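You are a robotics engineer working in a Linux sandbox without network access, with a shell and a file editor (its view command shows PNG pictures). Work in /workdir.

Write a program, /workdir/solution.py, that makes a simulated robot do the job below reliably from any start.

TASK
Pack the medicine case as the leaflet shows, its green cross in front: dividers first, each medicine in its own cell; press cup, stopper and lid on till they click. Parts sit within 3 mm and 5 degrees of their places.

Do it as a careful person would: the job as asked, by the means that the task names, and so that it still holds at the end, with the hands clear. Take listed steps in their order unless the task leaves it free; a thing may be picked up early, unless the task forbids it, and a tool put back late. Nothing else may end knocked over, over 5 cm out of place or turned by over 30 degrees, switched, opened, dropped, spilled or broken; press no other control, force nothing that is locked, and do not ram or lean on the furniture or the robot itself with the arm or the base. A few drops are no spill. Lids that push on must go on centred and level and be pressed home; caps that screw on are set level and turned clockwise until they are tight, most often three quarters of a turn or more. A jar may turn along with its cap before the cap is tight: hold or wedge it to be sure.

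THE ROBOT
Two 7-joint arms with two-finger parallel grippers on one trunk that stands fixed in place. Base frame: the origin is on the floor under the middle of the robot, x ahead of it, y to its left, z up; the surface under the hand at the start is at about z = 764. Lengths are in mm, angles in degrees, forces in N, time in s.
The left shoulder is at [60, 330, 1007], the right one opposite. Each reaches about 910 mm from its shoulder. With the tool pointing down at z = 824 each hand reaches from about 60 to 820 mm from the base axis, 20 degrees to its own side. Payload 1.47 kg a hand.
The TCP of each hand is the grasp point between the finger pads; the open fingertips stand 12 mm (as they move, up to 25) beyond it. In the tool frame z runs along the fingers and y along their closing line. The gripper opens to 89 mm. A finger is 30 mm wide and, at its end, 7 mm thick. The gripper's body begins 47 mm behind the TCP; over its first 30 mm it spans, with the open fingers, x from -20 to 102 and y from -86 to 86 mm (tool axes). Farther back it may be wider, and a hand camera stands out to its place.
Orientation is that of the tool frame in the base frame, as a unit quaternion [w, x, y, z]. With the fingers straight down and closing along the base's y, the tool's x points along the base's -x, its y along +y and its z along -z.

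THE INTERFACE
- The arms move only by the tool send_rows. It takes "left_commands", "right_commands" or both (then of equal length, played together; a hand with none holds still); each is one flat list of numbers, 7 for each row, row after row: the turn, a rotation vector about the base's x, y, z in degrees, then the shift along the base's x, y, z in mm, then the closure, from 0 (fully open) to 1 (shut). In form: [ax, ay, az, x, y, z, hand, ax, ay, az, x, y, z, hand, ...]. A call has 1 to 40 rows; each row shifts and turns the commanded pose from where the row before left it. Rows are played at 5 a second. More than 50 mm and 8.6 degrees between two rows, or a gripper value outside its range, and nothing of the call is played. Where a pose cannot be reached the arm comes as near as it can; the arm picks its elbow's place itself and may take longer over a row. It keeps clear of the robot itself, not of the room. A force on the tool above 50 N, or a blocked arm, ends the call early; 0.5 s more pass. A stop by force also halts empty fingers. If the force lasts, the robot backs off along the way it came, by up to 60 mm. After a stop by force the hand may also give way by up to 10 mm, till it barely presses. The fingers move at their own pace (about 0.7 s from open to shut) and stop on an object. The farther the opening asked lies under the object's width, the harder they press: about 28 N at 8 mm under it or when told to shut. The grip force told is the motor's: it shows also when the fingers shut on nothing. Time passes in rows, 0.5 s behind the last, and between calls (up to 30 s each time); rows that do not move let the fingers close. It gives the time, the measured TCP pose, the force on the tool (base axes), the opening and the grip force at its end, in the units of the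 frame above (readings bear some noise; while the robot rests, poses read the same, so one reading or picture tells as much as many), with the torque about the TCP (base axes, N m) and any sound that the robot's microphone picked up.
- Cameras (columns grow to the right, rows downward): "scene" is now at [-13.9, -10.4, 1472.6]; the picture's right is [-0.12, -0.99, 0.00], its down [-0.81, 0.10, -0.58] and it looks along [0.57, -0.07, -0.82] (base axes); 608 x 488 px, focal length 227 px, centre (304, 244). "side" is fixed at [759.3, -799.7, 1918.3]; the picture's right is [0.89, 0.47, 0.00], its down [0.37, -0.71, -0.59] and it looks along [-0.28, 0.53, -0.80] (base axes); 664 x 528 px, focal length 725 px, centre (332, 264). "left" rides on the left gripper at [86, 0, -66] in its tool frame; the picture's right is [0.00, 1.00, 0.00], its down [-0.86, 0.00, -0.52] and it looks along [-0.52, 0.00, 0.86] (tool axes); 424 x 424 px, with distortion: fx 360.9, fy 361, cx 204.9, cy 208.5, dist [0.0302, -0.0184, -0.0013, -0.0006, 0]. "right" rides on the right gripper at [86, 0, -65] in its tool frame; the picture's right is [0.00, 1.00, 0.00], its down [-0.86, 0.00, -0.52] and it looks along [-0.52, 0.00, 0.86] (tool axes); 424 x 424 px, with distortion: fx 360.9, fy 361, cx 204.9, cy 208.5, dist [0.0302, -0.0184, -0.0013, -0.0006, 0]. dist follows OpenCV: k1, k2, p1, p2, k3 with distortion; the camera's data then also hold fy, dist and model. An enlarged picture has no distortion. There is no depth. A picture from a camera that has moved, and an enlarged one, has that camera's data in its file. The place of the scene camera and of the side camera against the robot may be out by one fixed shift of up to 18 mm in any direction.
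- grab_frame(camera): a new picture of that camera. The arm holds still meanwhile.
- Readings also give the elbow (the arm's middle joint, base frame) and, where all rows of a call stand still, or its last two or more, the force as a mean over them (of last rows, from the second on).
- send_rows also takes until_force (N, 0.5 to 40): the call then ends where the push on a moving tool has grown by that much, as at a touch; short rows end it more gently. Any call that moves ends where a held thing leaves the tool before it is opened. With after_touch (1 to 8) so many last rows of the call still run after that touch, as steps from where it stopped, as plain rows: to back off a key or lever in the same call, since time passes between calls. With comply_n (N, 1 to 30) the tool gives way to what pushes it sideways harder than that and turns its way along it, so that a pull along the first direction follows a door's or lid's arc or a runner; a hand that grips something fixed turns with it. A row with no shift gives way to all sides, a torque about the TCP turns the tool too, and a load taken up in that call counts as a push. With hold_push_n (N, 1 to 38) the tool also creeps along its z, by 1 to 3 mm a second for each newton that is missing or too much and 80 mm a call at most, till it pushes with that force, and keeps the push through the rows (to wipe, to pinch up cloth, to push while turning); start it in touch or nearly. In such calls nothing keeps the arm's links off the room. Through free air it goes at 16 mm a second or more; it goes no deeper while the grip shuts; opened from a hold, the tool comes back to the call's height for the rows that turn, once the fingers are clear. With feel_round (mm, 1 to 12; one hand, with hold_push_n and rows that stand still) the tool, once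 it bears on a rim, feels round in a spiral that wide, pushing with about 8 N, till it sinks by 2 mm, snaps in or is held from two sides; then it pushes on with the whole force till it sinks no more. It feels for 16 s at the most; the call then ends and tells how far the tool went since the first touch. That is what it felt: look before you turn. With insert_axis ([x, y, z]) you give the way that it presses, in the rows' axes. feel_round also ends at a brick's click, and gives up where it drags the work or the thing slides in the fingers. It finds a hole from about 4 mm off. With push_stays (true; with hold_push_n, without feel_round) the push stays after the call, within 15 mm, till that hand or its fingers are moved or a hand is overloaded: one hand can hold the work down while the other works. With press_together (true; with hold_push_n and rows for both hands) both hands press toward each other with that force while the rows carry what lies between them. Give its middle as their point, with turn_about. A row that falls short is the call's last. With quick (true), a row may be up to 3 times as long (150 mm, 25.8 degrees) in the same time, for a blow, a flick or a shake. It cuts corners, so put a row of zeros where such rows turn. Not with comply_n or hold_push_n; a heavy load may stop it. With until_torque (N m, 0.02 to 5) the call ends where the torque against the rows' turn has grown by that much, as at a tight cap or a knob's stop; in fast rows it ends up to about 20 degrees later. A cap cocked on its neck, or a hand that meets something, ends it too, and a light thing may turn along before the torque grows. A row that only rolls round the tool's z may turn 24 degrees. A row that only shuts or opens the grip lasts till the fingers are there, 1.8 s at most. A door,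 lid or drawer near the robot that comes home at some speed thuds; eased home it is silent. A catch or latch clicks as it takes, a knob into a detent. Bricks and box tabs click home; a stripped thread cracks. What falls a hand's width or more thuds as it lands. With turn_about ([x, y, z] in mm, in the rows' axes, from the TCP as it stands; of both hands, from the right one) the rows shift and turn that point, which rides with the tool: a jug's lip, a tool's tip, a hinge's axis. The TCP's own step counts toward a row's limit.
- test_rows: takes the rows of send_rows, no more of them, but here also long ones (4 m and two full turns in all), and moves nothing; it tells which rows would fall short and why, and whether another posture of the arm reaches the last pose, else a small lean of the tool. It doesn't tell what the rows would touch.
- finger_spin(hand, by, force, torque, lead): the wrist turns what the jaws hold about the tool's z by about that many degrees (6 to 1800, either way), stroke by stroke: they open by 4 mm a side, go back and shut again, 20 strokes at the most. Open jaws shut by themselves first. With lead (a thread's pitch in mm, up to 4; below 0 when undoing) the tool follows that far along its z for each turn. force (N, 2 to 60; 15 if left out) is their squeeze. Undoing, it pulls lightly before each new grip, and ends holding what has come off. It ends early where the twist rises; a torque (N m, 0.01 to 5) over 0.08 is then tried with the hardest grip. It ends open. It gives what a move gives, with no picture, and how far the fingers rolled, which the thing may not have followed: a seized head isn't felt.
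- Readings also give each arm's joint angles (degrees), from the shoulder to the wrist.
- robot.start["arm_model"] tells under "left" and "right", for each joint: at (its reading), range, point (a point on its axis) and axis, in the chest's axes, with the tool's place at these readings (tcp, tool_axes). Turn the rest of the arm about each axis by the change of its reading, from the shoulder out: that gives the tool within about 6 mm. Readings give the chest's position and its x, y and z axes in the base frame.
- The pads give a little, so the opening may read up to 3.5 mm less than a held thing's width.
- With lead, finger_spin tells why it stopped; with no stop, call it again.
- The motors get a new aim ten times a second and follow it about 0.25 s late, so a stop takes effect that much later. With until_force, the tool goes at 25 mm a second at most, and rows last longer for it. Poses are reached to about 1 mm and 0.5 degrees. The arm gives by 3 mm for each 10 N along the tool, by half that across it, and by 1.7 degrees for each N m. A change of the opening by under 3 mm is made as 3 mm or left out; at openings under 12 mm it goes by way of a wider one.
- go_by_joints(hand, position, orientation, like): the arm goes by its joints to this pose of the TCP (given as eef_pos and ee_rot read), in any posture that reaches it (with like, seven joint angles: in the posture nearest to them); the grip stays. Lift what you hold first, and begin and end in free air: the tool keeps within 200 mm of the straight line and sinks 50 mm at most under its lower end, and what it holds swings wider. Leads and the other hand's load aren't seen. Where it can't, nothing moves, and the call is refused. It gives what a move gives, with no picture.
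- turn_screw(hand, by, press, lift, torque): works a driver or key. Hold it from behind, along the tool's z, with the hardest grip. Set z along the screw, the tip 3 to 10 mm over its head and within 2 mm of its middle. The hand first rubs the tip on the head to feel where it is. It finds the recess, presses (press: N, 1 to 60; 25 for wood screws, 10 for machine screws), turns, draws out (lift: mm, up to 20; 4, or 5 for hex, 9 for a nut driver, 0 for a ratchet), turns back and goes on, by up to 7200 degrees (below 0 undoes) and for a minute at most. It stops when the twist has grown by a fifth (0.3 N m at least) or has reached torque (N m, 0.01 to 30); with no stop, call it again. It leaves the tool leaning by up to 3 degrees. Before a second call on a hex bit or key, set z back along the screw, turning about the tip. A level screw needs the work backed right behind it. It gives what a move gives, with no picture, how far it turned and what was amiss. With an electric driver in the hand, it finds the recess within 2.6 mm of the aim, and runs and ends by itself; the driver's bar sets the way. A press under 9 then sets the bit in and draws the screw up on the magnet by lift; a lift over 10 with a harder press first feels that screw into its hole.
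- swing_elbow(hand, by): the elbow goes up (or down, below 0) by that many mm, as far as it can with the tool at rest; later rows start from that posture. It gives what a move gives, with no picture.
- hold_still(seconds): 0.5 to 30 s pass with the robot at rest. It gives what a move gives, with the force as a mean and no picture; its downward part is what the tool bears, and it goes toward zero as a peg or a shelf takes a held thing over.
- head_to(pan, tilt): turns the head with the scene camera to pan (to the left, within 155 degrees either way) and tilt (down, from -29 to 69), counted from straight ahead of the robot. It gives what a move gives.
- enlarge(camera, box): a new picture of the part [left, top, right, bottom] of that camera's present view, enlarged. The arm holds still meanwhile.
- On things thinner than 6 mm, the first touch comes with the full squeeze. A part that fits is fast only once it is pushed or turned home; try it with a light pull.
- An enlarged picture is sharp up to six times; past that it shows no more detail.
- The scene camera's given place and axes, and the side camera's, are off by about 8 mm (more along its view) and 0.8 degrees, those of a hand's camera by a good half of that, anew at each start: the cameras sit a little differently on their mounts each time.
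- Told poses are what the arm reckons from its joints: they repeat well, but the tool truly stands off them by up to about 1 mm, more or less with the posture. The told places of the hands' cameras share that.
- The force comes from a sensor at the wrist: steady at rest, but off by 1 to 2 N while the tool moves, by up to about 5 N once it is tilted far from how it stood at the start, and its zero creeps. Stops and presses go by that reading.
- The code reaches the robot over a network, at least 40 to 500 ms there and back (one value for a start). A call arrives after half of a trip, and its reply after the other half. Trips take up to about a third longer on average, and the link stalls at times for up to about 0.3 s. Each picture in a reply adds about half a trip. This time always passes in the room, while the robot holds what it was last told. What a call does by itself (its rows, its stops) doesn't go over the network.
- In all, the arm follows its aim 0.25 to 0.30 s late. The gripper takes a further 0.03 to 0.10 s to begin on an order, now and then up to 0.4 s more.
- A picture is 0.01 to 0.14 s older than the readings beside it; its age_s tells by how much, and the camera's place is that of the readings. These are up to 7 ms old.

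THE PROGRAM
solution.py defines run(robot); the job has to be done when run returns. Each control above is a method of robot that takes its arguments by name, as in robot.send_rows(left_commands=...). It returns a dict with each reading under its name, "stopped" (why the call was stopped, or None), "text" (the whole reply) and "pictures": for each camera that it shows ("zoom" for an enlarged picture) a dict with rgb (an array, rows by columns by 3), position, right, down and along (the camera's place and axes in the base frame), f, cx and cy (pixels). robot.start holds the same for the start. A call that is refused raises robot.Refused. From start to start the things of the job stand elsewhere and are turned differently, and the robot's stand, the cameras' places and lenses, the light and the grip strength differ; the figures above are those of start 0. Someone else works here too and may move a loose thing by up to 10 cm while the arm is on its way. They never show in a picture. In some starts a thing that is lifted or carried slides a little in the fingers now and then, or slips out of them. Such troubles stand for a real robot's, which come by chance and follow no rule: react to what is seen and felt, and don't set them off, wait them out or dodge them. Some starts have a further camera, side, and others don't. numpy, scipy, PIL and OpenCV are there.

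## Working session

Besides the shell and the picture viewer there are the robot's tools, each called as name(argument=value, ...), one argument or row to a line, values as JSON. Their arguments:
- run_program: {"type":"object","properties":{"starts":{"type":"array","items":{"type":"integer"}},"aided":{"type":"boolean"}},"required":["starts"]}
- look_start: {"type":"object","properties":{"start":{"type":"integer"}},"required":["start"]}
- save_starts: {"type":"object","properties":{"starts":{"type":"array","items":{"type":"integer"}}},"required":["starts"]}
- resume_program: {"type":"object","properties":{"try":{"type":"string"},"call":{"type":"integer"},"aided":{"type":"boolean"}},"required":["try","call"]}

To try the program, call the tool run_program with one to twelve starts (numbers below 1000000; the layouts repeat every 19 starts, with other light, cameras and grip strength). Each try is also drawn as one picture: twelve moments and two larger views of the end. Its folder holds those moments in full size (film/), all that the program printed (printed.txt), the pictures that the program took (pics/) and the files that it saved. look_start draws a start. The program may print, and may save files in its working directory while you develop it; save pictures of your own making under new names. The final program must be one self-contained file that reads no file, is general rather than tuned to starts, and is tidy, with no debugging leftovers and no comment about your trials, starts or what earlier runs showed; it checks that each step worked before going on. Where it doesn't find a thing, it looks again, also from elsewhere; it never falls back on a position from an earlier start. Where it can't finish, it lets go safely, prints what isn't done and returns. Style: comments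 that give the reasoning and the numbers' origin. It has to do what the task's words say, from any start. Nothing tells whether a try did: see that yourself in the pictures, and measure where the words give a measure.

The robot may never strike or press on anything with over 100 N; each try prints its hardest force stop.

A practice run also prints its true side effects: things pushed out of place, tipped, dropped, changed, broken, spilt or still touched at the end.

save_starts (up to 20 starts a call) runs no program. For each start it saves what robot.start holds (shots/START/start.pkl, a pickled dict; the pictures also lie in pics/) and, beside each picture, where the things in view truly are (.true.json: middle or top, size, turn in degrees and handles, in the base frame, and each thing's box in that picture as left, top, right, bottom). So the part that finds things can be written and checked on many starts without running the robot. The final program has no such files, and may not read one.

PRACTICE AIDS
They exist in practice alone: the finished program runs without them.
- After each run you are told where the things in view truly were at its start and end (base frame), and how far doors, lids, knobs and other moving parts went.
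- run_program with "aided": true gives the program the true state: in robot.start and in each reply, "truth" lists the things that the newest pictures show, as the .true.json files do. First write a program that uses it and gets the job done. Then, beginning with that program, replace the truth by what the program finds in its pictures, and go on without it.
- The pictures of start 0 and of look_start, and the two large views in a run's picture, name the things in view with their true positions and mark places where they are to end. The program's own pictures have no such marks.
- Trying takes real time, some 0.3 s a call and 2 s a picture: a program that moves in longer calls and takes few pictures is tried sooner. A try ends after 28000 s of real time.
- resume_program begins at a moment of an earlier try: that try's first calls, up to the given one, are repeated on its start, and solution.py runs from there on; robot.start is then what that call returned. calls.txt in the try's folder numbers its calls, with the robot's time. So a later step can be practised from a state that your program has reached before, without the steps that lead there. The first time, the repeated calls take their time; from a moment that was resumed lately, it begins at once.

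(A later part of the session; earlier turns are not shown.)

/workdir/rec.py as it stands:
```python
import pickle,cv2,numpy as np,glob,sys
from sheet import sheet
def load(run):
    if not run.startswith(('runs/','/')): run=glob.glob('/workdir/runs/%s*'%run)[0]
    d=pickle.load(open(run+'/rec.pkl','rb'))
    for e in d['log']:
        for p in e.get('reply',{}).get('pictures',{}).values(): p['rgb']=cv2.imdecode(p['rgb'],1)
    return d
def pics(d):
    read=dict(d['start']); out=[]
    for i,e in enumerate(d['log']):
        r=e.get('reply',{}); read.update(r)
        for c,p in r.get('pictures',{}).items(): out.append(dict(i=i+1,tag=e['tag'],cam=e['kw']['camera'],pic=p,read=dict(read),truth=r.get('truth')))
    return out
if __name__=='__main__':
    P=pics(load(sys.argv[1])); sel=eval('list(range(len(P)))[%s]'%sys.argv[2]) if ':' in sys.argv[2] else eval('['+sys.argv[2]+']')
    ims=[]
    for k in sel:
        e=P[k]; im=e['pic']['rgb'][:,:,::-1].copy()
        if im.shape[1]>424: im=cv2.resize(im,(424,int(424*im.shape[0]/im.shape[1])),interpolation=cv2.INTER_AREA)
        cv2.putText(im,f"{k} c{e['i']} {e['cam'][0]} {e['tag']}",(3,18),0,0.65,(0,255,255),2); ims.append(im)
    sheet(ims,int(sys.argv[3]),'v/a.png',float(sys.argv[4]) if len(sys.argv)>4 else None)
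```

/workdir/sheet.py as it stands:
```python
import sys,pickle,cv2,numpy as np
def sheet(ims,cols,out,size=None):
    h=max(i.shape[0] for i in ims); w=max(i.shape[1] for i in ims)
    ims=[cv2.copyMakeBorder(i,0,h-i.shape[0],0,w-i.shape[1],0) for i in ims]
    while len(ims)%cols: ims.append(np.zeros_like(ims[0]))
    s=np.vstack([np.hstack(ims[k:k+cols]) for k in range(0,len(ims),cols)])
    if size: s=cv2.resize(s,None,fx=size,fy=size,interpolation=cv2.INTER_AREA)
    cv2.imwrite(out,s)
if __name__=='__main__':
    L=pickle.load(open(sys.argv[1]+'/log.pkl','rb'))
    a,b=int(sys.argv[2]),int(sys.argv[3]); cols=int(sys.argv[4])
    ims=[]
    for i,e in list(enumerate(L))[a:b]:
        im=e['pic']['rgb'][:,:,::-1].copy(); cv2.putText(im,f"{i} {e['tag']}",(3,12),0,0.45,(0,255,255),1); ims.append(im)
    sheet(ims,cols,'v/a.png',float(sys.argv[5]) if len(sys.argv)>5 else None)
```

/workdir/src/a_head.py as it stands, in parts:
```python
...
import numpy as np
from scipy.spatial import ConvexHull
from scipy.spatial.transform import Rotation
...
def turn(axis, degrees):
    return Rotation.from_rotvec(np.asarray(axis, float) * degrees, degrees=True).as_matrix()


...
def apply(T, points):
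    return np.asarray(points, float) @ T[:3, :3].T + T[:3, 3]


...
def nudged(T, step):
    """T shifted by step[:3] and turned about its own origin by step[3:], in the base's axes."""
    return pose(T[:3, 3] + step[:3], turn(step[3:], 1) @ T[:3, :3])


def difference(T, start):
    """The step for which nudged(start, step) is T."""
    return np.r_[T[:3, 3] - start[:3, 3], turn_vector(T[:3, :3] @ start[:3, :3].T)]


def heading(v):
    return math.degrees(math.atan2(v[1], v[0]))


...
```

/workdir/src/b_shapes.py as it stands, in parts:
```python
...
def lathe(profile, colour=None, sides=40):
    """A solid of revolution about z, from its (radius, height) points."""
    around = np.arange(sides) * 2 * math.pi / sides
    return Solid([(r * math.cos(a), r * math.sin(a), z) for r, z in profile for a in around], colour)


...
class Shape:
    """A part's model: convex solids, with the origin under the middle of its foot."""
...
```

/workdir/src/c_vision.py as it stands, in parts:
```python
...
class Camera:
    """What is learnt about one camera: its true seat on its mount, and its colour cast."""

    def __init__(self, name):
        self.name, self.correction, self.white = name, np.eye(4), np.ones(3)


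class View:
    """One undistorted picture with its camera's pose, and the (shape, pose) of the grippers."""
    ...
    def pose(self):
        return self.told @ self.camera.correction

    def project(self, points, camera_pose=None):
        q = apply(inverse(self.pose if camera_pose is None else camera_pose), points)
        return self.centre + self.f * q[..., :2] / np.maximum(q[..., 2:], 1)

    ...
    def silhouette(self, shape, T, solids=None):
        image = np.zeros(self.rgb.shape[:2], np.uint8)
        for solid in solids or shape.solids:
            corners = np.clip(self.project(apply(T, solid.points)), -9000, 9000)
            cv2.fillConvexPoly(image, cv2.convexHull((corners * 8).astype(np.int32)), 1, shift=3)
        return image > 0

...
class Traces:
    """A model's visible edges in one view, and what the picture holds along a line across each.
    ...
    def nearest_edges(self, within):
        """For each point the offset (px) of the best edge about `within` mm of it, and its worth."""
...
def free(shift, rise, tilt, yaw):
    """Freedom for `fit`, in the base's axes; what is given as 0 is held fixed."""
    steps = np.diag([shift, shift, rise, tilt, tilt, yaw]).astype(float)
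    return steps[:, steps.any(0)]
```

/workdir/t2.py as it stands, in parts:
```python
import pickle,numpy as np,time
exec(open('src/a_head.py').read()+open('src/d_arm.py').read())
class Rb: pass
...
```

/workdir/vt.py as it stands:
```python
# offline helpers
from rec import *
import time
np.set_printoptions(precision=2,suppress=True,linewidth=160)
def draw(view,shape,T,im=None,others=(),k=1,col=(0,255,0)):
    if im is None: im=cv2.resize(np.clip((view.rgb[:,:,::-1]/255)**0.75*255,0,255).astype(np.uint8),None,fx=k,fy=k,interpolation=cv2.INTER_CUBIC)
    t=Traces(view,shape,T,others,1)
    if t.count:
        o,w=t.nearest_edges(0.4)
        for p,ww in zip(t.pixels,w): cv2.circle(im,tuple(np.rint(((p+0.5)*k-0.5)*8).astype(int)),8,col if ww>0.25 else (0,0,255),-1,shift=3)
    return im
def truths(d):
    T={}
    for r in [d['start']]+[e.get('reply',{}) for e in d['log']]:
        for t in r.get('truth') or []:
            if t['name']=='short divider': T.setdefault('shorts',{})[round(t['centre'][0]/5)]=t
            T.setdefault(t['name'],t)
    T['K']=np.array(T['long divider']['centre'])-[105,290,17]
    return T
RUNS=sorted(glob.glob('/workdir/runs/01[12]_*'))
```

View /workdir/v/a.png

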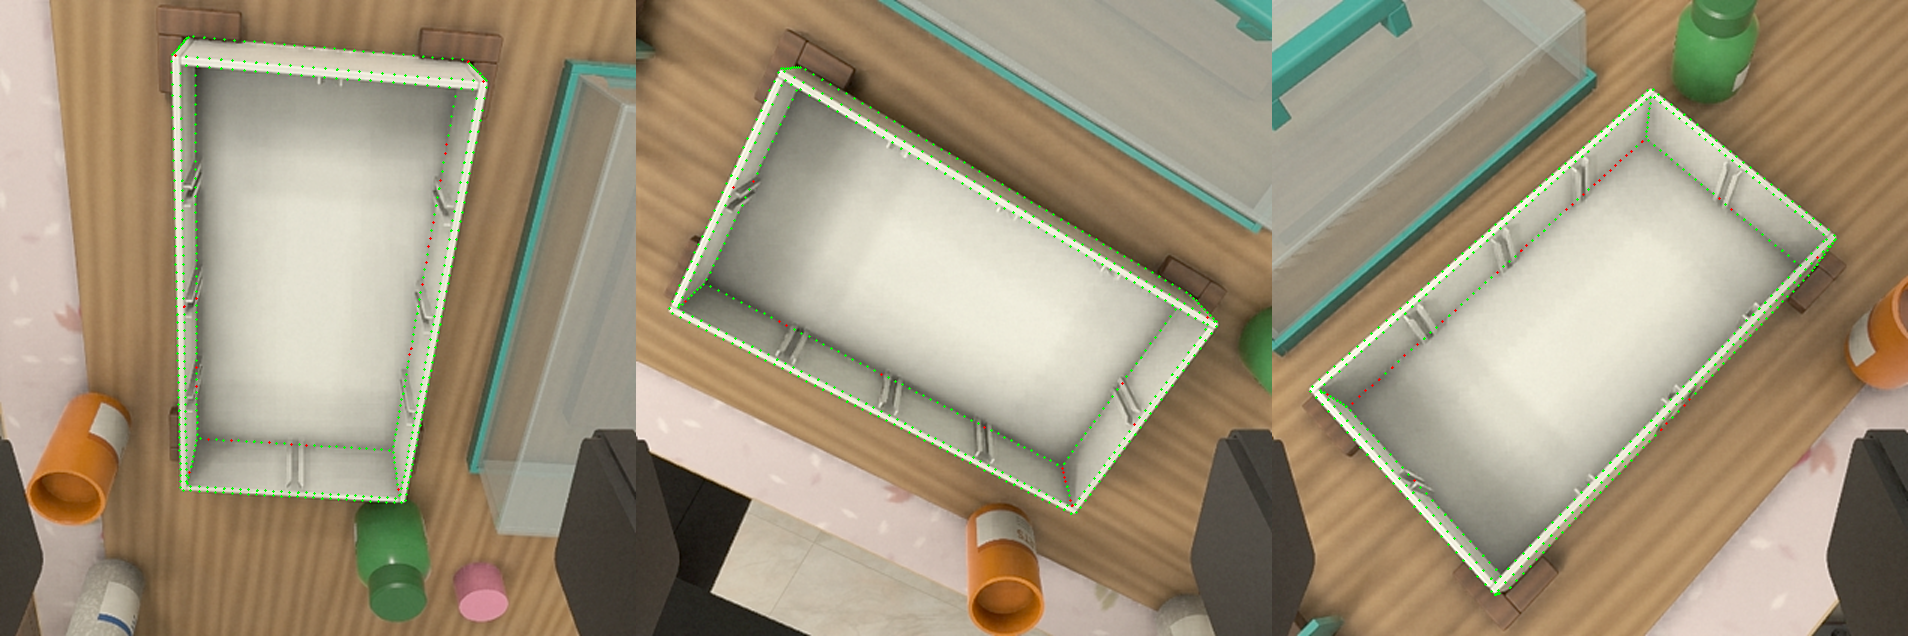

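```bash
cd /workdir && cat > t4.py <<'E'
for f in ['a_head','b_shapes','c_vision']: exec(open(f'src/{f}.py').read())
exec(open('vt.py').read())
from scipy.optimize import least_squares
def colour_mask(view,colour):
    r=view.log; s=r.max(2)-r.min(2)
    return np.clip((0.35-s)/0.15,0,1).astype(np.float32)
CASE=Shape(box(112,206,(0,4),'white'),box((-56,-53),206,(4,40),'white'),box((53,56),206,(4,40),'white'),box(106,(-103,-100),(4,40),'white'),box(106,(100,103),(4,40),'white'),spacing=4)
def calib(views,K,fsig=0.0,vs=(0.4,0.1),csig=0.5):
    cam=views[0].camera
    obs=[]
    for v in views:
        T,q=fit(CASE,K,[v],free(12,10,1,2)); T,q=fit(CASE,T,[v],free(1,2,1,1))
        t=Traces(v,CASE,T,(),1); o,w=t.nearest_edges(0.4)
        obs.append((t.local,t.pixels+o[:,None]*t.normals,t.normals,np.sqrt(w)/0.7))
    n=len(views)
    sig=np.r_[4,4,4,.5,.5,.5, 30,30,3,.1,.1,3, max(fsig,1e-7),csig,csig, np.tile([vs[0]]*3+[vs[1]]*3,n)]
    def res(u):
        x=u*sig; C=nudged(np.eye(4),x[:6]); T=nudged(K,x[6:12]); out=[u]
        for i,(v,(l,p,nn,w)) in enumerate(zip(views,obs)):
            pr=v.project(apply(T,l),nudged(v.told,x[15+6*i:21+6*i])@C)
            pr=(pr-v.centre)*(1+x[12])+v.centre+x[13:15]
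            out.append(((pr-p)*nn).sum(1)*w*0.5)
        return np.concatenate(out)
    s=least_squares(res,np.zeros(len(sig)))
    x=s.x*sig
    return x,np.sqrt((s.fun[len(sig):]**2).mean())*2
if __name__=='__main__':
  for run in RUNS:
    d=load(run); Tt=truths(d); P=pics(d); K=pose(Tt['K'])
    for c in ('left','right'):
        cam=Camera(c); views=[View(e['pic'],cam) for e in P if e['tag']=='calib' and e['cam']==c]
        for fs in (0,0.01):
            t0=time.time(); x,r=calib(views,K,fs)
            pv=x[15:].reshape(-1,6)
            print(run[-7:],c[0],len(views),'cam',x[:6],'K',x[6:9],'%.2f'%x[11],'f %.4f'%x[12],x[13:15],'pv %.2f %.2f'%(pv[:,:3].std(),pv[:,3:].std()),'r %.2f %.1fs'%(r,time.time()-t0))
E
python3 t4.py
```

```text
start20 l 6 cam [ 3.44  5.04 -6.44  0.34  0.03  0.06] K [ 0.58 -0.24 -1.36] 0.09 f 0.0000 [ 0.07 -0.06] pv 0.11 0.03 r 0.44 0.8s
start20 l 6 cam [ 3.44  5.01 -8.09  0.33  0.03  0.05] K [ 0.6  -0.24 -1.58] 0.10 f 0.0061 [0.08 0.02] pv 0.11 0.04 r 0.43 0.7s
start20 r 6 cam [-0.1   3.76 -2.68  0.15 -0.5   0.2 ] K [ 0.95 -0.19 -0.5 ] 0.03 f 0.0000 [-0.01  0.11] pv 0.12 0.02 r 0.42 0.7s
start20 r 6 cam [-0.08  3.73 -3.95  0.14 -0.5   0.22] K [ 0.96 -0.18 -0.72] 0.01 f 0.0049 [-0.02  0.19] pv 0.12 0.02 r 0.42 0.6s
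start19 l 6 cam [ 0.57  1.61  7.72 -0.08  0.09  0.05] K [0.55 0.32 0.13] -0.07 f 0.0000 [0.02 0.02] pv 0.13 0.02 r 0.44 0.8s
start19 l 6 cam [ 0.5   1.54  5.32 -0.1   0.1   0.01] K [ 0.56  0.31 -0.22] -0.02 f 0.0095 [0.03 0.19] pv 0.11 0.02 r 0.43 0.7s
start19 r 6 cam [ 1.3   1.81  5.33 -0.57  0.24  0.39] K [-0.04  0.37  0.08] -0.10 f 0.0000 [-0.06 -0.04] pv 0.12 0.02 r 0.42 0.8s
start19 r 6 cam [ 1.33  1.77  3.75 -0.59  0.24  0.39] K [-0.04  0.36 -0.11] -0.11 f 0.0060 [-0.07  0.06] pv 0.12 0.02 r 0.42 0.6s
start24 l 6 cam [ 0.92  0.2  -4.21 -0.13  0.3  -0.08] K [-0.68 -0.55 -2.08] 0.31 f 0.0000 [-0.05 -0.1 ] pv 0.15 0.04 r 0.46 0.6s
start24 l 6 cam [ 0.91  0.17 -5.19 -0.14  0.3  -0.09] K [-0.67 -0.55 -2.2 ] 0.31 f 0.0036 [-0.04 -0.06] pv 0.15 0.04 r 0.46 0.7s
start24 r 6 cam [ 3.75 -0.    5.56  0.47  0.4   0.28] K [-0.44 -0.06  0.64] 0.20 f 0.0000 [-0.08  0.14] pv 0.13 0.02 r 0.41 0.8s
start24 r 6 cam [ 3.79 -0.07  3.67  0.45  0.39  0.3 ] K [-0.42 -0.06  0.33] 0.18 f 0.0074 [-0.07  0.26] pv 0.12 0.02 r 0.41 0.6s
start25 l 6 cam [ 3.95 -1.47 -2.53  0.16  0.08  0.32] K [ 1.   -0.74 -0.95] 0.04 f 0.0000 [0.09 0.21] pv 0.15 0.05 r 0.42 0.7s
start25 l 6 cam [ 3.95 -1.48 -2.89  0.16  0.08  0.31] K [ 1.   -0.74 -1.  ] 0.04 f 0.0013 [0.09 0.23] pv 0.15 0.05 r 0.42 0.6s
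start25 r 5 cam [-5.03 -3.62  4.11 -0.13 -0.   -0.13] K [-0.07  0.41  0.51] -0.21 f 0.0000 [-0.04  0.  ] pv 0.11 0.03 r 0.41 0.7s
start25 r 5 cam [-5.05 -3.71  2.41 -0.15 -0.   -0.11] K [-0.05  0.41  0.33] -0.22 f 0.0064 [-0.06  0.07] pv 0.11 0.03 r 0.41 0.6s
start26 l 6 cam [-0.46 -2.25 -0.9   0.22  0.15  0.39] K [-0.22  1.13 -1.61] -0.18 f 0.0000 [0.03 0.08] pv 0.12 0.02 r 0.42 0.9s
start26 l 6 cam [-0.47 -2.28 -2.61  0.21  0.15  0.37] K [-0.21  1.13 -1.82] -0.16 f 0.0063 [0.04 0.17] pv 0.12 0.03 r 0.41 0.7s
start26 r 6 cam [ 2.81  3.33  2.84 -0.   -0.03  0.2 ] K [-0.55  1.49  0.01] 0.08 f 0.0000 [-0.05 -0.  ] pv 0.11 0.02 r 0.41 0.7s
start26 r 6 cam [ 2.83  3.3   1.53 -0.01 -0.04  0.21] K [-0.54  1.49 -0.16] 0.07 f 0.0050 [-0.06  0.07] pv 0.11 0.02 r 0.41 0.6s
start28 l 6 cam [ 0.26 -1.59 -1.47 -0.09  0.13  0.08] K [ 0.23 -0.69 -1.33] -0.16 f 0.0000 [ 0.   -0.03] pv 0.10 0.03 r 0.48 0.8s
start28 l 6 cam [ 0.24 -1.66 -3.6  -0.1   0.14  0.06] K [ 0.25 -0.7  -1.6 ] -0.13 f 0.0079 [0.02 0.07] pv 0.10 0.03 r 0.48 0.7s
start28 r 6 cam [-3.85  2.23 -1.2  -0.43 -0.   -0.15] K [0.73 0.56 0.09] -0.05 f 0.0000 [-0.05  0.06] pv 0.08 0.02 r 0.43 0.7s
start28 r 6 cam [-3.86  2.21 -2.55 -0.44 -0.01 -0.15] K [ 0.74  0.56 -0.08] -0.06 f 0.0051 [-0.07  0.13] pv 0.08 0.03 r 0.42 0.6s
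start29 l 6 cam [-2.79 -4.05 -1.58  0.14  0.27  0.06] K [-0.11  0.06  0.81] 0.17 f 0.0000 [-0.04 -0.04] pv 0.20 0.06 r 0.47 0.8s
start29 l 6 cam [-2.81 -4.1  -2.64  0.13  0.28  0.05] K [-0.1   0.06  0.67] 0.18 f 0.0040 [-0.04  0.01] pv 0.20 0.06 r 0.47 0.7s
start29 r 6 cam [ 2.04  0.1  -3.75  0.22 -0.01 -0.35] K [ 1.45  0.88 -0.05] -0.18 f 0.0000 [-0.03  0.08] pv 0.12 0.03 r 0.41 0.7s
start29 r 6 cam [ 2.06  0.05 -5.2   0.21 -0.01 -0.34] K [ 1.47  0.89 -0.28] -0.19 f 0.0055 [-0.04  0.15] pv 0.12 0.03 r 0.40 0.6s
start33 l 6 cam [-1.29  2.32 -0.68  0.04  0.51  0.03] K [ 1.08  0.28 -1.2 ] -0.20 f 0.0000 [0.04 0.02] pv 0.13 0.02 r 0.43 0.8s
start33 l 6 cam [-1.3   2.3  -1.78  0.03  0.51  0.02] K [ 1.09  0.28 -1.35] -0.19 f 0.0041 [0.06 0.08] pv 0.13 0.02 r 0.42 0.6s
start33 r 6 cam [ 0.51 -0.03 -2.14  0.1   0.12  0.21] K [1.16 0.63 0.34] -0.01 f 0.0000 [-0.1   0.15] pv 0.13 0.03 r 0.39 0.8s
start33 r 6 cam [ 0.51 -0.04 -2.97  0.09  0.11  0.22] K [1.17 0.64 0.24] -0.02 f 0.0031 [-0.1  0.2] pv 0.13 0.03 r 0.39 0.7s
start34 l 6 cam [ 1.89 -1.07 -2.16  0.42 -0.08 -0.28] K [ 0.41  1.54 -0.26] 0.37 f 0.0000 [0.11 0.21] pv 0.16 0.04 r 0.42 0.8s
start34 l 6 cam [ 1.89 -1.07 -2.12  0.42 -0.08 -0.28] K [ 0.41  1.55 -0.25] 0.37 f -0.0002 [0.11 0.21] pv 0.16 0.04 r 0.42 0.6s
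start34 r 6 cam [ 0.74 -1.61 -1.63  0.84  0.49 -0.19] K [ 0.26  1.12 -0.23] -0.11 f 0.0000 [-0.08  0.07] pv 0.13 0.02 r 0.41 0.7s
start34 r 6 cam [ 0.72 -1.71 -4.03  0.82  0.49 -0.17] K [ 0.29  1.12 -0.48] -0.12 f 0.0088 [-0.09  0.13] pv 0.12 0.02 r 0.40 0.5s
start35 l 6 cam [-4.06 -2.28  9.45 -0.17  0.01 -0.03] K [0.95 0.24 0.4 ] 0.07 f 0.0000 [0.09 0.19] pv 0.14 0.03 r 0.43 1.0s
start35 l 6 cam [-4.07 -2.31  8.37 -0.18  0.01 -0.04] K [0.96 0.24 0.26] 0.09 f 0.0042 [0.1  0.25] pv 0.14 0.03 r 0.43 0.7s
start35 r 6 cam [ 3.3   5.   -0.19  0.17 -0.03  0.01] K [ 1.08  0.51 -0.14] 0.14 f 0.0000 [-0.07  0.08] pv 0.10 0.03 r 0.42 0.7s
start35 r 6 cam [ 3.32  5.   -1.64  0.17 -0.03  0.02] K [ 1.09  0.52 -0.32] 0.12 f 0.0054 [-0.08  0.16] pv 0.10 0.03 r 0.42 0.9s
start36 l 6 cam [-2.64 -1.33 -1.68  0.34 -0.13 -0.33] K [-0.15  0.15 -1.45] 0.03 f 0.0000 [0.14 0.19] pv 0.15 0.03 r 0.43 0.8s
start36 l 6 cam [-2.65 -1.34 -2.39  0.33 -0.13 -0.34] K [-0.14  0.14 -1.53] 0.04 f 0.0026 [0.14 0.22] pv 0.14 0.03 r 0.43 0.7s
start36 r 6 cam [ 1.16 -5.23 -3.9   0.08 -0.06  0.08] K [ 0.07  0.7  -1.29] -0.21 f 0.0000 [0.   0.13] pv 0.10 0.04 r 0.40 1.1s
start36 r 6 cam [ 1.17 -5.27 -4.75  0.07 -0.06  0.09] K [ 0.08  0.7  -1.4 ] -0.22 f 0.0031 [-0.01  0.17] pv 0.10 0.04 r 0.40 0.7s
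```

```bash
cd /workdir && cat > t5.py <<'E'
exec(open('t4.py').read().split("if __name__")[0])
D=[(load(r)) for r in RUNS[:7]]
for p in (0,0.5,1.0,1.6):
  out=[]
  for d in D:
    Tt=truths(d); P=pics(d); K=pose(Tt['K'])
    for c in ('left','right'):
        cam=Camera(c); views=[View(e['pic'],cam) for e in P if e['tag']=='calib' and e['cam']==c]
        if p:
            for v in views: v.log=cv2.GaussianBlur(((v.rgb+14)/140)**p/p,(0,0),0.8)
        x,r=calib(views,K,0.01,csig=1e-6); out.append(np.r_[x[6:9],x[12]*1000,r,x[15:].reshape(-1,6)[:,:3].std()])
  out=np.array(out); print(p,out.mean(0),out.std(0))
E
python3 t5.py
```

```text
0 [ 0.25  0.2  -0.6   5.53  0.43  0.12] [0.62 0.65 0.87 1.91 0.02 0.03]
0.5 [ 0.24  0.2  -0.61  5.97  0.43  0.12] [0.62 0.65 0.86 1.86 0.02 0.03]
1.0 [ 0.23  0.2  -0.61  6.51  0.43  0.12] [0.62 0.65 0.85 1.92 0.03 0.03]
1.6 [ 0.55  0.3  -0.59  6.37  0.5   0.45] [0.78 1.13 0.97 3.78 0.14 0.81]
```

```bash
cd /workdir && cat > t6.py <<'E'
exec(open('t4.py').read().split("if __name__")[0])
def deform(l,m):
    l=l.copy(); ax,ay,z=np.abs(l[:,0]),np.abs(l[:,1]),l[:,2].copy()
    l[:,0]+=np.sign(l[:,0])*np.where(ax>55.9,m[0],np.where(abs(ax-53)<.01,m[1],0))
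    l[:,1]+=np.sign(l[:,1])*np.where(ay>102.9,m[2],np.where(abs(ay-100)<.01,m[3],0))
    l[:,2]+=np.where(z<0.01,m[4],np.where(abs(z-4)<.01,m[5],0))
    return l
def calib2(views,K):
    obs=[]
    for v in views:
        T,q=fit(CASE,K,[v],free(12,10,1,2)); T,q=fit(CASE,T,[v],free(1,2,1,1))
        t=Traces(v,CASE,T,(),1); o,w=t.nearest_edges(0.4)
        obs.append((t.local,t.pixels+o[:,None]*t.normals,t.normals,np.sqrt(w)/0.7))
    n=len(views); vs=(0.4,0.1)
    sig=np.r_[4,4,4,.5,.5,.5, 30,30,3,.1,.1,3, 0.01,1e-6,1e-6, np.tile([vs[0]]*3+[vs[1]]*3,n),[0.3]*4,1,1]
    def res(u):
        x=u*sig; C=nudged(np.eye(4),x[:6]); T=nudged(K,x[6:12]); out=[u]
        for i,(v,(l,p,nn,w)) in enumerate(zip(views,obs)):
            pr=v.project(apply(T,deform(l,x[-6:])),nudged(v.told,x[15+6*i:21+6*i])@C)
            pr=(pr-v.centre)*(1+x[12])+v.centre+x[13:15]
            out.append(((pr-p)*nn).sum(1)*w*0.5)
        return np.concatenate(out)
    s=least_squares(res,np.zeros(len(sig))); x=s.x*sig
    return x,np.sqrt((s.fun[len(sig):]**2).mean())*2
D=[(load(r)) for r in RUNS[:7]]
for p in (0,1.0):
  out=[]
  for d in D:
    Tt=truths(d); P=pics(d); K=pose(Tt['K'])
    for c in ('left','right'):
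        cam=Camera(c); views=[View(e['pic'],cam) for e in P if e['tag']=='calib' and e['cam']==c]
        if p:
            for v in views: v.log=cv2.GaussianBlur(((v.rgb+14)/140)**p/p,(0,0),0.8)
        x,r=calib2(views,K); out.append(np.r_[x[6:9],x[12]*1000,r,x[-6:]])
  out=np.array(out); print(p,out.mean(0),'\n',out.std(0))
print(views[0].f,views[0].centre,views[0].size)
E
python3 t6.py
```

```text
0 [ 0.22  0.2  -0.28  0.84  0.39 -0.02  0.03 -0.02  0.06  0.76  0.68] 
 [0.62 0.63 0.76 2.   0.02 0.05 0.04 0.04 0.05 0.19 0.18]
1.0 [ 0.2   0.2  -0.27  1.24  0.37 -0.07  0.07 -0.06  0.1   0.73  0.59] 
 [0.62 0.62 0.76 2.05 0.02 0.03 0.03 0.03 0.04 0.2  0.18]
474.8 [211.2 211.7] [424 424]
```

```bash
cd /workdir && rm -f v/a.png && python3 - <<'E'
from rec import *
ims=[]
for run in sorted(glob.glob('/workdir/runs/01[12]_*')):
    P=pics(load(run)); e=[e for e in P if e['tag']=='leaflet'][0]
    im=e['pic']['rgb'][:,:,::-1]; print(run,im.shape)
    im=cv2.resize(im,(480,int(480*im.shape[0]/im.shape[1])),interpolation=cv2.INTER_AREA); ims.append(im)
sheet(ims,4,'v/a.png')
E
```

```text
/workdir/runs/011_start20 (488, 608, 3)
/workdir/runs/012_start19 (488, 608, 3)
/workdir/runs/012_start24 (488, 608, 3)
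/workdir/runs/012_start25 (488, 608, 3)
/workdir/runs/012_start26 (488, 608, 3)
/workdir/runs/012_start28 (488, 608, 3)
/workdir/runs/012_start29 (488, 608, 3)
/workdir/runs/012_start33 (488, 608, 3)
/workdir/runs/012_start34 (488, 608, 3)
/workdir/runs/012_start35 (488, 608, 3)
/workdir/runs/012_start36 (488, 608, 3)
```

View /workdir/v/a.png

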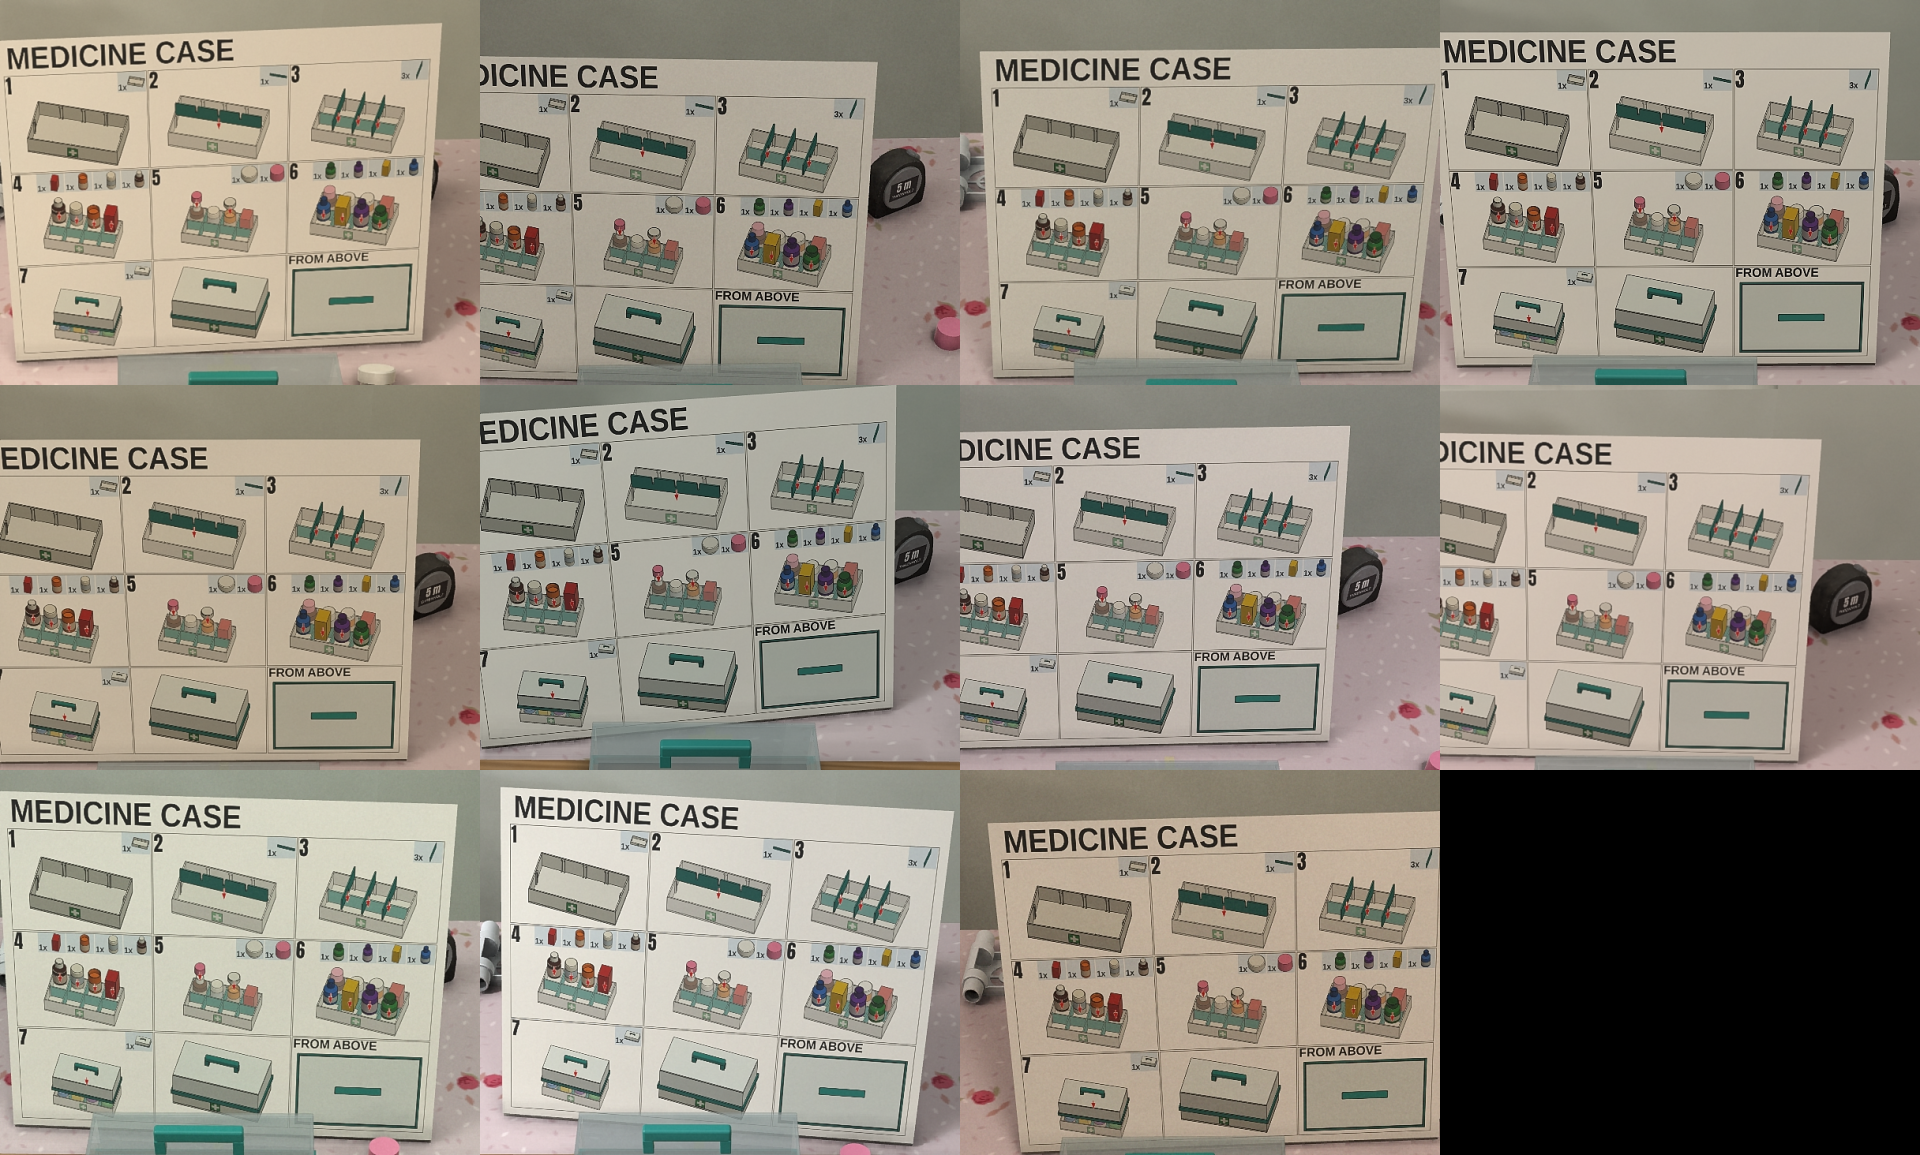

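```bash
cd /workdir && python3 - <<'E'
import re
s=open('src/c_vision.py').read()
s=s.replace('''    """What is learnt about one camera: its true seat on its mount, and its colour cast."""

    def __init__(self, name):
        self.name, self.correction, self.white = name, np.eye(4), np.ones(3)
''','''    """What is learnt about one camera: its seat on its mount, its carrier's error, its white."""

    def __init__(self, name):
        self.name, self.seat, self.offset, self.white = name, np.eye(4), np.eye(4), np.zeros(3)
''').replace("return self.told @ self.camera.correction","return self.camera.offset @ self.told @ self.camera.seat")
s+='''

def calibrate(shape, views, poses):
    """Sets the camera's seat from views of one fixed thing, and returns that thing's pose.

    `poses` are the fits in the single views, which disagree as long as the seat is wrong. The
    unknowns are scaled by how wrong each may be: the seat by the interface's 4 mm and 0.5 degrees,
    the thing (which stands level) by much more, each told pose of the arm by a little.
    """
    seen = []
    for view, T in zip(views, poses):
        t = Traces(view, shape, T, (), 1)
        offset, worth = t.nearest_edges(0.4)
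        seen.append((t.local, t.pixels + offset[:, None] * t.normals, t.normals, np.sqrt(worth) * 0.7))
    scale = np.r_[[4] * 3, [0.5] * 3, [30] * 3, 0.1, 0.1, 3, ([0.4] * 3 + [0.1] * 3) * len(views)]
    start = pose(np.mean([T[:3, 3] for T in poses], axis=0), turn(Z, heading(poses[0][:3, 0])))

    def misfit(unknowns):
        seat, thing, *errors = (unknowns * scale).reshape(-1, 6)
        seat, T, rows = nudged(np.eye(4), seat), nudged(start, thing), [unknowns]
        for view, error, (local, pixels, normals, weight) in zip(views, errors, seen):
            expected = view.project(apply(T, local), nudged(view.told, error) @ seat)
            rows.append(((expected - pixels) * normals).sum(1) * weight)
        return np.concatenate(rows)

    seat, thing = (least_squares(misfit, np.zeros(len(scale))).x * scale)[:12].reshape(2, 6)
    views[0].camera.seat = nudged(np.eye(4), seat)
    return nudged(start, thing)
'''
open('src/c_vision.py','w').write(s)
s=open('src/a_head.py').read()
s=s.replace("from scipy.spatial import ConvexHull","from scipy.optimize import least_squares\nfrom scipy.spatial import ConvexHull")
open('src/a_head.py','w').write(s)
E
python3 - <<'E'
import sys; sys.path.insert(0,'/workdir')
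from vt import *
d=load(RUNS[1]); T=truths(d)
for k,v in T.items():
    if k not in('K','shorts'): print({a:b for a,b in v.items() if a!='box'})
E
```

```text
{'name': 'long divider', 'centre': [535.0, 300.0, 789.0], 'size': [199.0, 3.0, 34.0], 'yaw': -90.0, 'tilt': 0, 'foot_top_z': [772.0, 806.0]}
{'name': 'short divider', 'centre': [370.0, 220.0, 789.0], 'size': [105.0, 3.0, 34.0], 'yaw': -90.0, 'tilt': 0, 'foot_top_z': [772.0, 806.0]}
{'name': 'cough syrup bottle', 'centre': [435.0, -334.0, 809.0], 'size': [40.0, 40.0, 74.0], 'yaw': 59.0, 'tilt': 0, 'foot_top_z': [772.0, 846.0]}
{'name': 'gauze roll', 'centre': [329.0, -218.0, 803.0], 'size': [36.0, 36.0, 62.0], 'yaw': 16.0, 'tilt': 0, 'foot_top_z': [772.0, 834.0]}
{'name': 'tablet tube', 'centre': [270.0, -287.0, 782.0], 'size': [36.0, 36.0, 58.0], 'yaw': -90.0, 'tilt': 90, 'foot_top_z': [757.0, 807.0]}
{'name': 'plaster carton', 'centre': [398.0, -154.0, 804.0], 'size': [31.0, 42.0, 64.0], 'yaw': -71.0, 'tilt': 0, 'foot_top_z': [772.0, 836.0]}
{'name': 'eye drop bottle', 'centre': [339.0, -108.0, 805.0], 'size': [35.0, 35.0, 66.0], 'yaw': -80.0, 'tilt': 0, 'foot_top_z': [772.0, 838.0]}
{'name': 'saline carton', 'centre': [503.0, -386.0, 804.0], 'size': [31.0, 42.0, 64.0], 'yaw': -167.0, 'tilt': 0, 'foot_top_z': [772.0, 836.0]}
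{'name': 'lotion bottle', 'centre': [363.0, -475.0, 784.0], 'size': [40.0, 40.0, 76.0], 'yaw': 180.0, 'tilt': 90, 'foot_top_z': [760.0, 807.0]}
{'name': 'balm jar', 'centre': [429.0, -223.0, 802.0], 'size': [40.0, 40.0, 60.0], 'yaw': -107.0, 'tilt': 0, 'foot_top_z': [772.0, 832.0]}
{'name': 'dosing cup', 'centre': [736.0, -257.0, 774.0], 'size': [29.0, 29.0, 20.0], 'yaw': 136.0, 'tilt': 0, 'foot_top_z': [764.0, 783.0]}
{'name': 'tube stopper', 'centre': [552.0, -282.0, 782.0], 'size': [36.0, 36.0, 20.0], 'yaw': 141.0, 'tilt': 0, 'foot_top_z': [772.0, 792.0]}
{'name': 'case lid', 'centre': [585.0, 10.0, 814.0], 'size': [214.0, 120.0, 84.0], 'yaw': -90.0, 'tilt': 0, 'foot_top_z': [772.0, 856.0]}
{'name': 'medicine board', 'centre': [485.0, 10.0, 774.0], 'size': [840.0, 330.0, 20.0], 'yaw': -90.0, 'tilt': 0, 'foot_top_z': [764.0, 784.0]}
{'name': 'medicine case', 'centre': [430.0, 10.0, 792.0], 'size': [206.0, 112.0, 40.0], 'yaw': -90.0, 'tilt': 0, 'foot_top_z': [772.0, 812.0]}
{'name': 'medicine leaflet', 'centre': [773.0, 52.0, 897.0], 'size': [420.0, 193.0, 265.0], 'yaw': -93.0, 'tilt': 0, 'foot_top_z': [764.0, 1029.0]}
{'name': 'right tool box catch', 'centre': [688.0, -677.0, 896.0], 'handles': [[688.0, -670.0, 913.0]], 'moves': 'turns', 'axis': [-1.0, 0.0, 0.0], 'pivot': [688.0, -683.0, 866.0], 'now': 0.0, 'shut_open': [0.0, 100.0]}
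{'name': 'rubber mallet', 'centre': [710.0, -500.0, 793.0], 'size': [319.0, 101.0, 58.0], 'yaw': 6.0, 'tilt': 0, 'foot_top_z': [764.0, 822.0], 'handles': [[610.0, -511.0, 779.0]]}
{'name': 'yellow t-shirt', 'centre': [412.0, -800.0, 786.0], 'corners': [[518.0, -769.0, 774.0], [356.0, -684.0, 769.0], [301.0, -818.0, 779.0], [415.0, -895.0, 781.0]], 'top_z': 829.0, 'own_corners': [[361.0, -823.0, 767.0], [416.0, -794.0, 766.0], [444.0, -862.0, 765.0], [368.0, -685.0, 765.0]], 'lies_open': 0.22, 'neck': [457.0, -765.0, 766.0]}
{'name': 'tape measure', 'centre': [970.0, -225.0, 797.0], 'size': [72.0, 32.0, 67.0], 'yaw': -60.0, 'tilt': 1, 'foot_top_z': [764.0, 831.0]}
```

```bash
cd /workdir && cat > dv.py <<'E'
# offline vision helpers: calibrated views of a recorded run
import os
for f in ['a_head','b_shapes','c_vision']: exec(open(f'/workdir/src/{f}.py').read())
exec(open('/workdir/vt.py').read())
if 'colour_mask' not in globals():
  def colour_mask(view,colour):
    r=view.log; s=r.max(2)-r.min(2)
    return np.clip((0.35-s)/0.15,0,1).astype(np.float32)*(colour=='white')
CASE=Shape(box(112,206,(0.7,4.7),'white'),box((-56,-53),206,(4.7,40),'white'),box((53,56),206,(4.7,40),'white'),box(106,(-103,-100),(4.7,40),'white'),box(106,(100,103),(4.7,40),'white'),spacing=4)
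def prepared(run):
    d=load(run); Tt=truths(d); P=pics(d); K=pose(Tt['K']); cams={c:Camera(c) for c in ('left','right','scene')}
    for e in P: e['view']=View(e['pic'],cams[e['cam']])
    f=run+'/cal.pkl'
    if os.path.exists(f): cal=pickle.load(open(f,'rb'))
    else:
        cal={}
        for c in ('left','right'):
            views=[e['view'] for e in P if e['tag']=='calib' and e['cam']==c]
            poses=[fit(CASE,fit(CASE,K,[v],free(12,10,1,2))[0],[v],free(1,2,1,1))[0] for v in views]
            Kc=calibrate(CASE,views,poses)
            w=[]
            for v in views:
                m=v.silhouette(Shape(box(60,150,(4,5))),Kc); w.append(np.median(v.log[m],axis=0))
            cal[c]=(cams[c].seat,Kc,np.array(w))
        pickle.dump(cal,open(f,'wb'))
    for c in cal: cams[c].seat=cal[c][0]; cams[c].white=np.median(cal[c][2],axis=0); cams[c].K=cal[c][1]; cams[c].ws=cal[c][2]
    return d,Tt,P,cams
E
cat > t7.py <<'E'
exec(open('dv.py').read())
PR={'cough syrup bottle':[[(18.5,0),(20,1.5),(20,50),(11.5,58)],[(11.5,58),(11.5,72.5),(10,74)]],
'lotion bottle':[[(18.5,0),(20,1.5),(20,52),(11.5,60)],[(11.5,60),(11.5,74.5),(10,76)]],
'eye drop bottle':[[(16,0),(17.5,1.5),(17.5,40),(8.5,48)],[(8.5,48),(8.5,64.5),(7,66)]],
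'balm jar':[[(18.5,0),(20,1.5),(20,40),(14.5,46)],[(14.5,46),(14.5,58.5),(13,60)]],
'tablet tube':[[(16.5,0),(18,1.5),(18,58)]],
'gauze roll':[[(16.5,0),(18,1.5),(18,60.5),(16.5,62)]],
'dosing cup':[[(14.5,0),(14.5,18),(13,19.5)]],
'tube stopper':[[(15.5,0),(15.5,8)],[(18,8),(18,18.5),(16.5,20)]]}
if __name__=='__main__':
    ims=[]
    for run in RUNS:
        d,Tt,P,cams=prepared(run)
        print(run[-7:],[np.exp(cams[c].white).round() for c in ('left','right')],cams['right'].ws[:,1].round(2))
    d,Tt,P,cams=prepared(RUNS[5])
    for n,pr in PR.items():
        S=Shape(*[lathe(p) for p in pr]); t=Tt[n]
        T=pose([*t['centre'][:2],t['foot_top_z'][0]]); vs=[e['view'] for e in P if e['tag']==n]
        T2,q=fit(S,T,vs,free(3,1,0,0)); print(n,t['tilt'],difference(T2,T),q)
        for v in vs: ims.append(draw(v,S,T2))
    sheet([ims[i] for i in list(range(0,16,2))+list(range(1,16,2))],4,'v/a.png')
E
rm -f v/a.png; python3 t7.py
```

```text
start20 [array([223., 219., 199.], dtype=float32), array([214., 214., 198.], dtype=float32)] [5.37 5.44 5.29 5.38 5.28 5.36]
start19 [array([221., 214., 200.], dtype=float32), array([175., 170., 156.], dtype=float32)] [5.1  5.14 5.19 5.12 5.16 5.13]
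start24 [array([221., 223., 210.], dtype=float32), array([232., 234., 222.], dtype=float32)] [5.41 5.46 5.46 5.5  5.38 5.49]
start25 [array([191., 190., 181.], dtype=float32), array([185., 187., 180.], dtype=float32)] [5.14 5.12 5.23 5.27 5.31]
start26 [array([256., 244., 218.], dtype=float32), array([194., 180., 161.], dtype=float32)] [5.19 5.25 5.19 5.17 5.28 5.2 ]
start28 [array([193., 194., 186.], dtype=float32), array([180., 180., 169.], dtype=float32)] [5.19 5.19 5.25 5.19 5.25 5.17]
start29 [array([207., 205., 200.], dtype=float32), array([186., 188., 182.], dtype=float32)] [5.21 5.34 5.23 5.25 5.24 5.19]
start33 [array([206., 199., 183.], dtype=float32), array([224., 220., 202.], dtype=float32)] [5.33 5.39 5.46 5.42 5.39 5.33]
start34 [array([219., 225., 217.], dtype=float32), array([215., 222., 213.], dtype=float32)] [5.42 5.46 5.39 5.38 5.37 5.41]
start35 [array([224., 218., 200.], dtype=float32), array([228., 223., 209.], dtype=float32)] [5.41 5.45 5.41 5.35 5.33 5.4 ]
start36 [array([224., 221., 204.], dtype=float32), array([194., 188., 173.], dtype=float32)] [5.16 5.25 5.33 5.13 5.37 5.22]
cough syrup bottle 90 [-3.01  3.05  0.14  0.    0.    0.  ] 0.2528333300687812
lotion bottle 0 [0.74 0.05 0.21 0.   0.   0.  ] 0.5344868826367062
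eye drop bottle 0 [ 0.74  0.13 -0.1   0.    0.    0.  ] 0.539537734263869
balm jar 0 [ 0.79 -0.08 -0.81  0.    0.    0.  ] 0.47641932473358517
tablet tube 0 [0.9  0.1  0.76 0.   0.   0.  ] 0.7032534123317178
gauze roll 0 [0.67 0.07 0.5  0.   0.   0.  ] 0.6615050042936417
dosing cup 0 [ 0.74 -0.01  2.59  0.    0.    0.  ] 0.455752745735932
tube stopper 0 [0.51 0.48 2.04 0.   0.   0.  ] 0.7167980007750362
```

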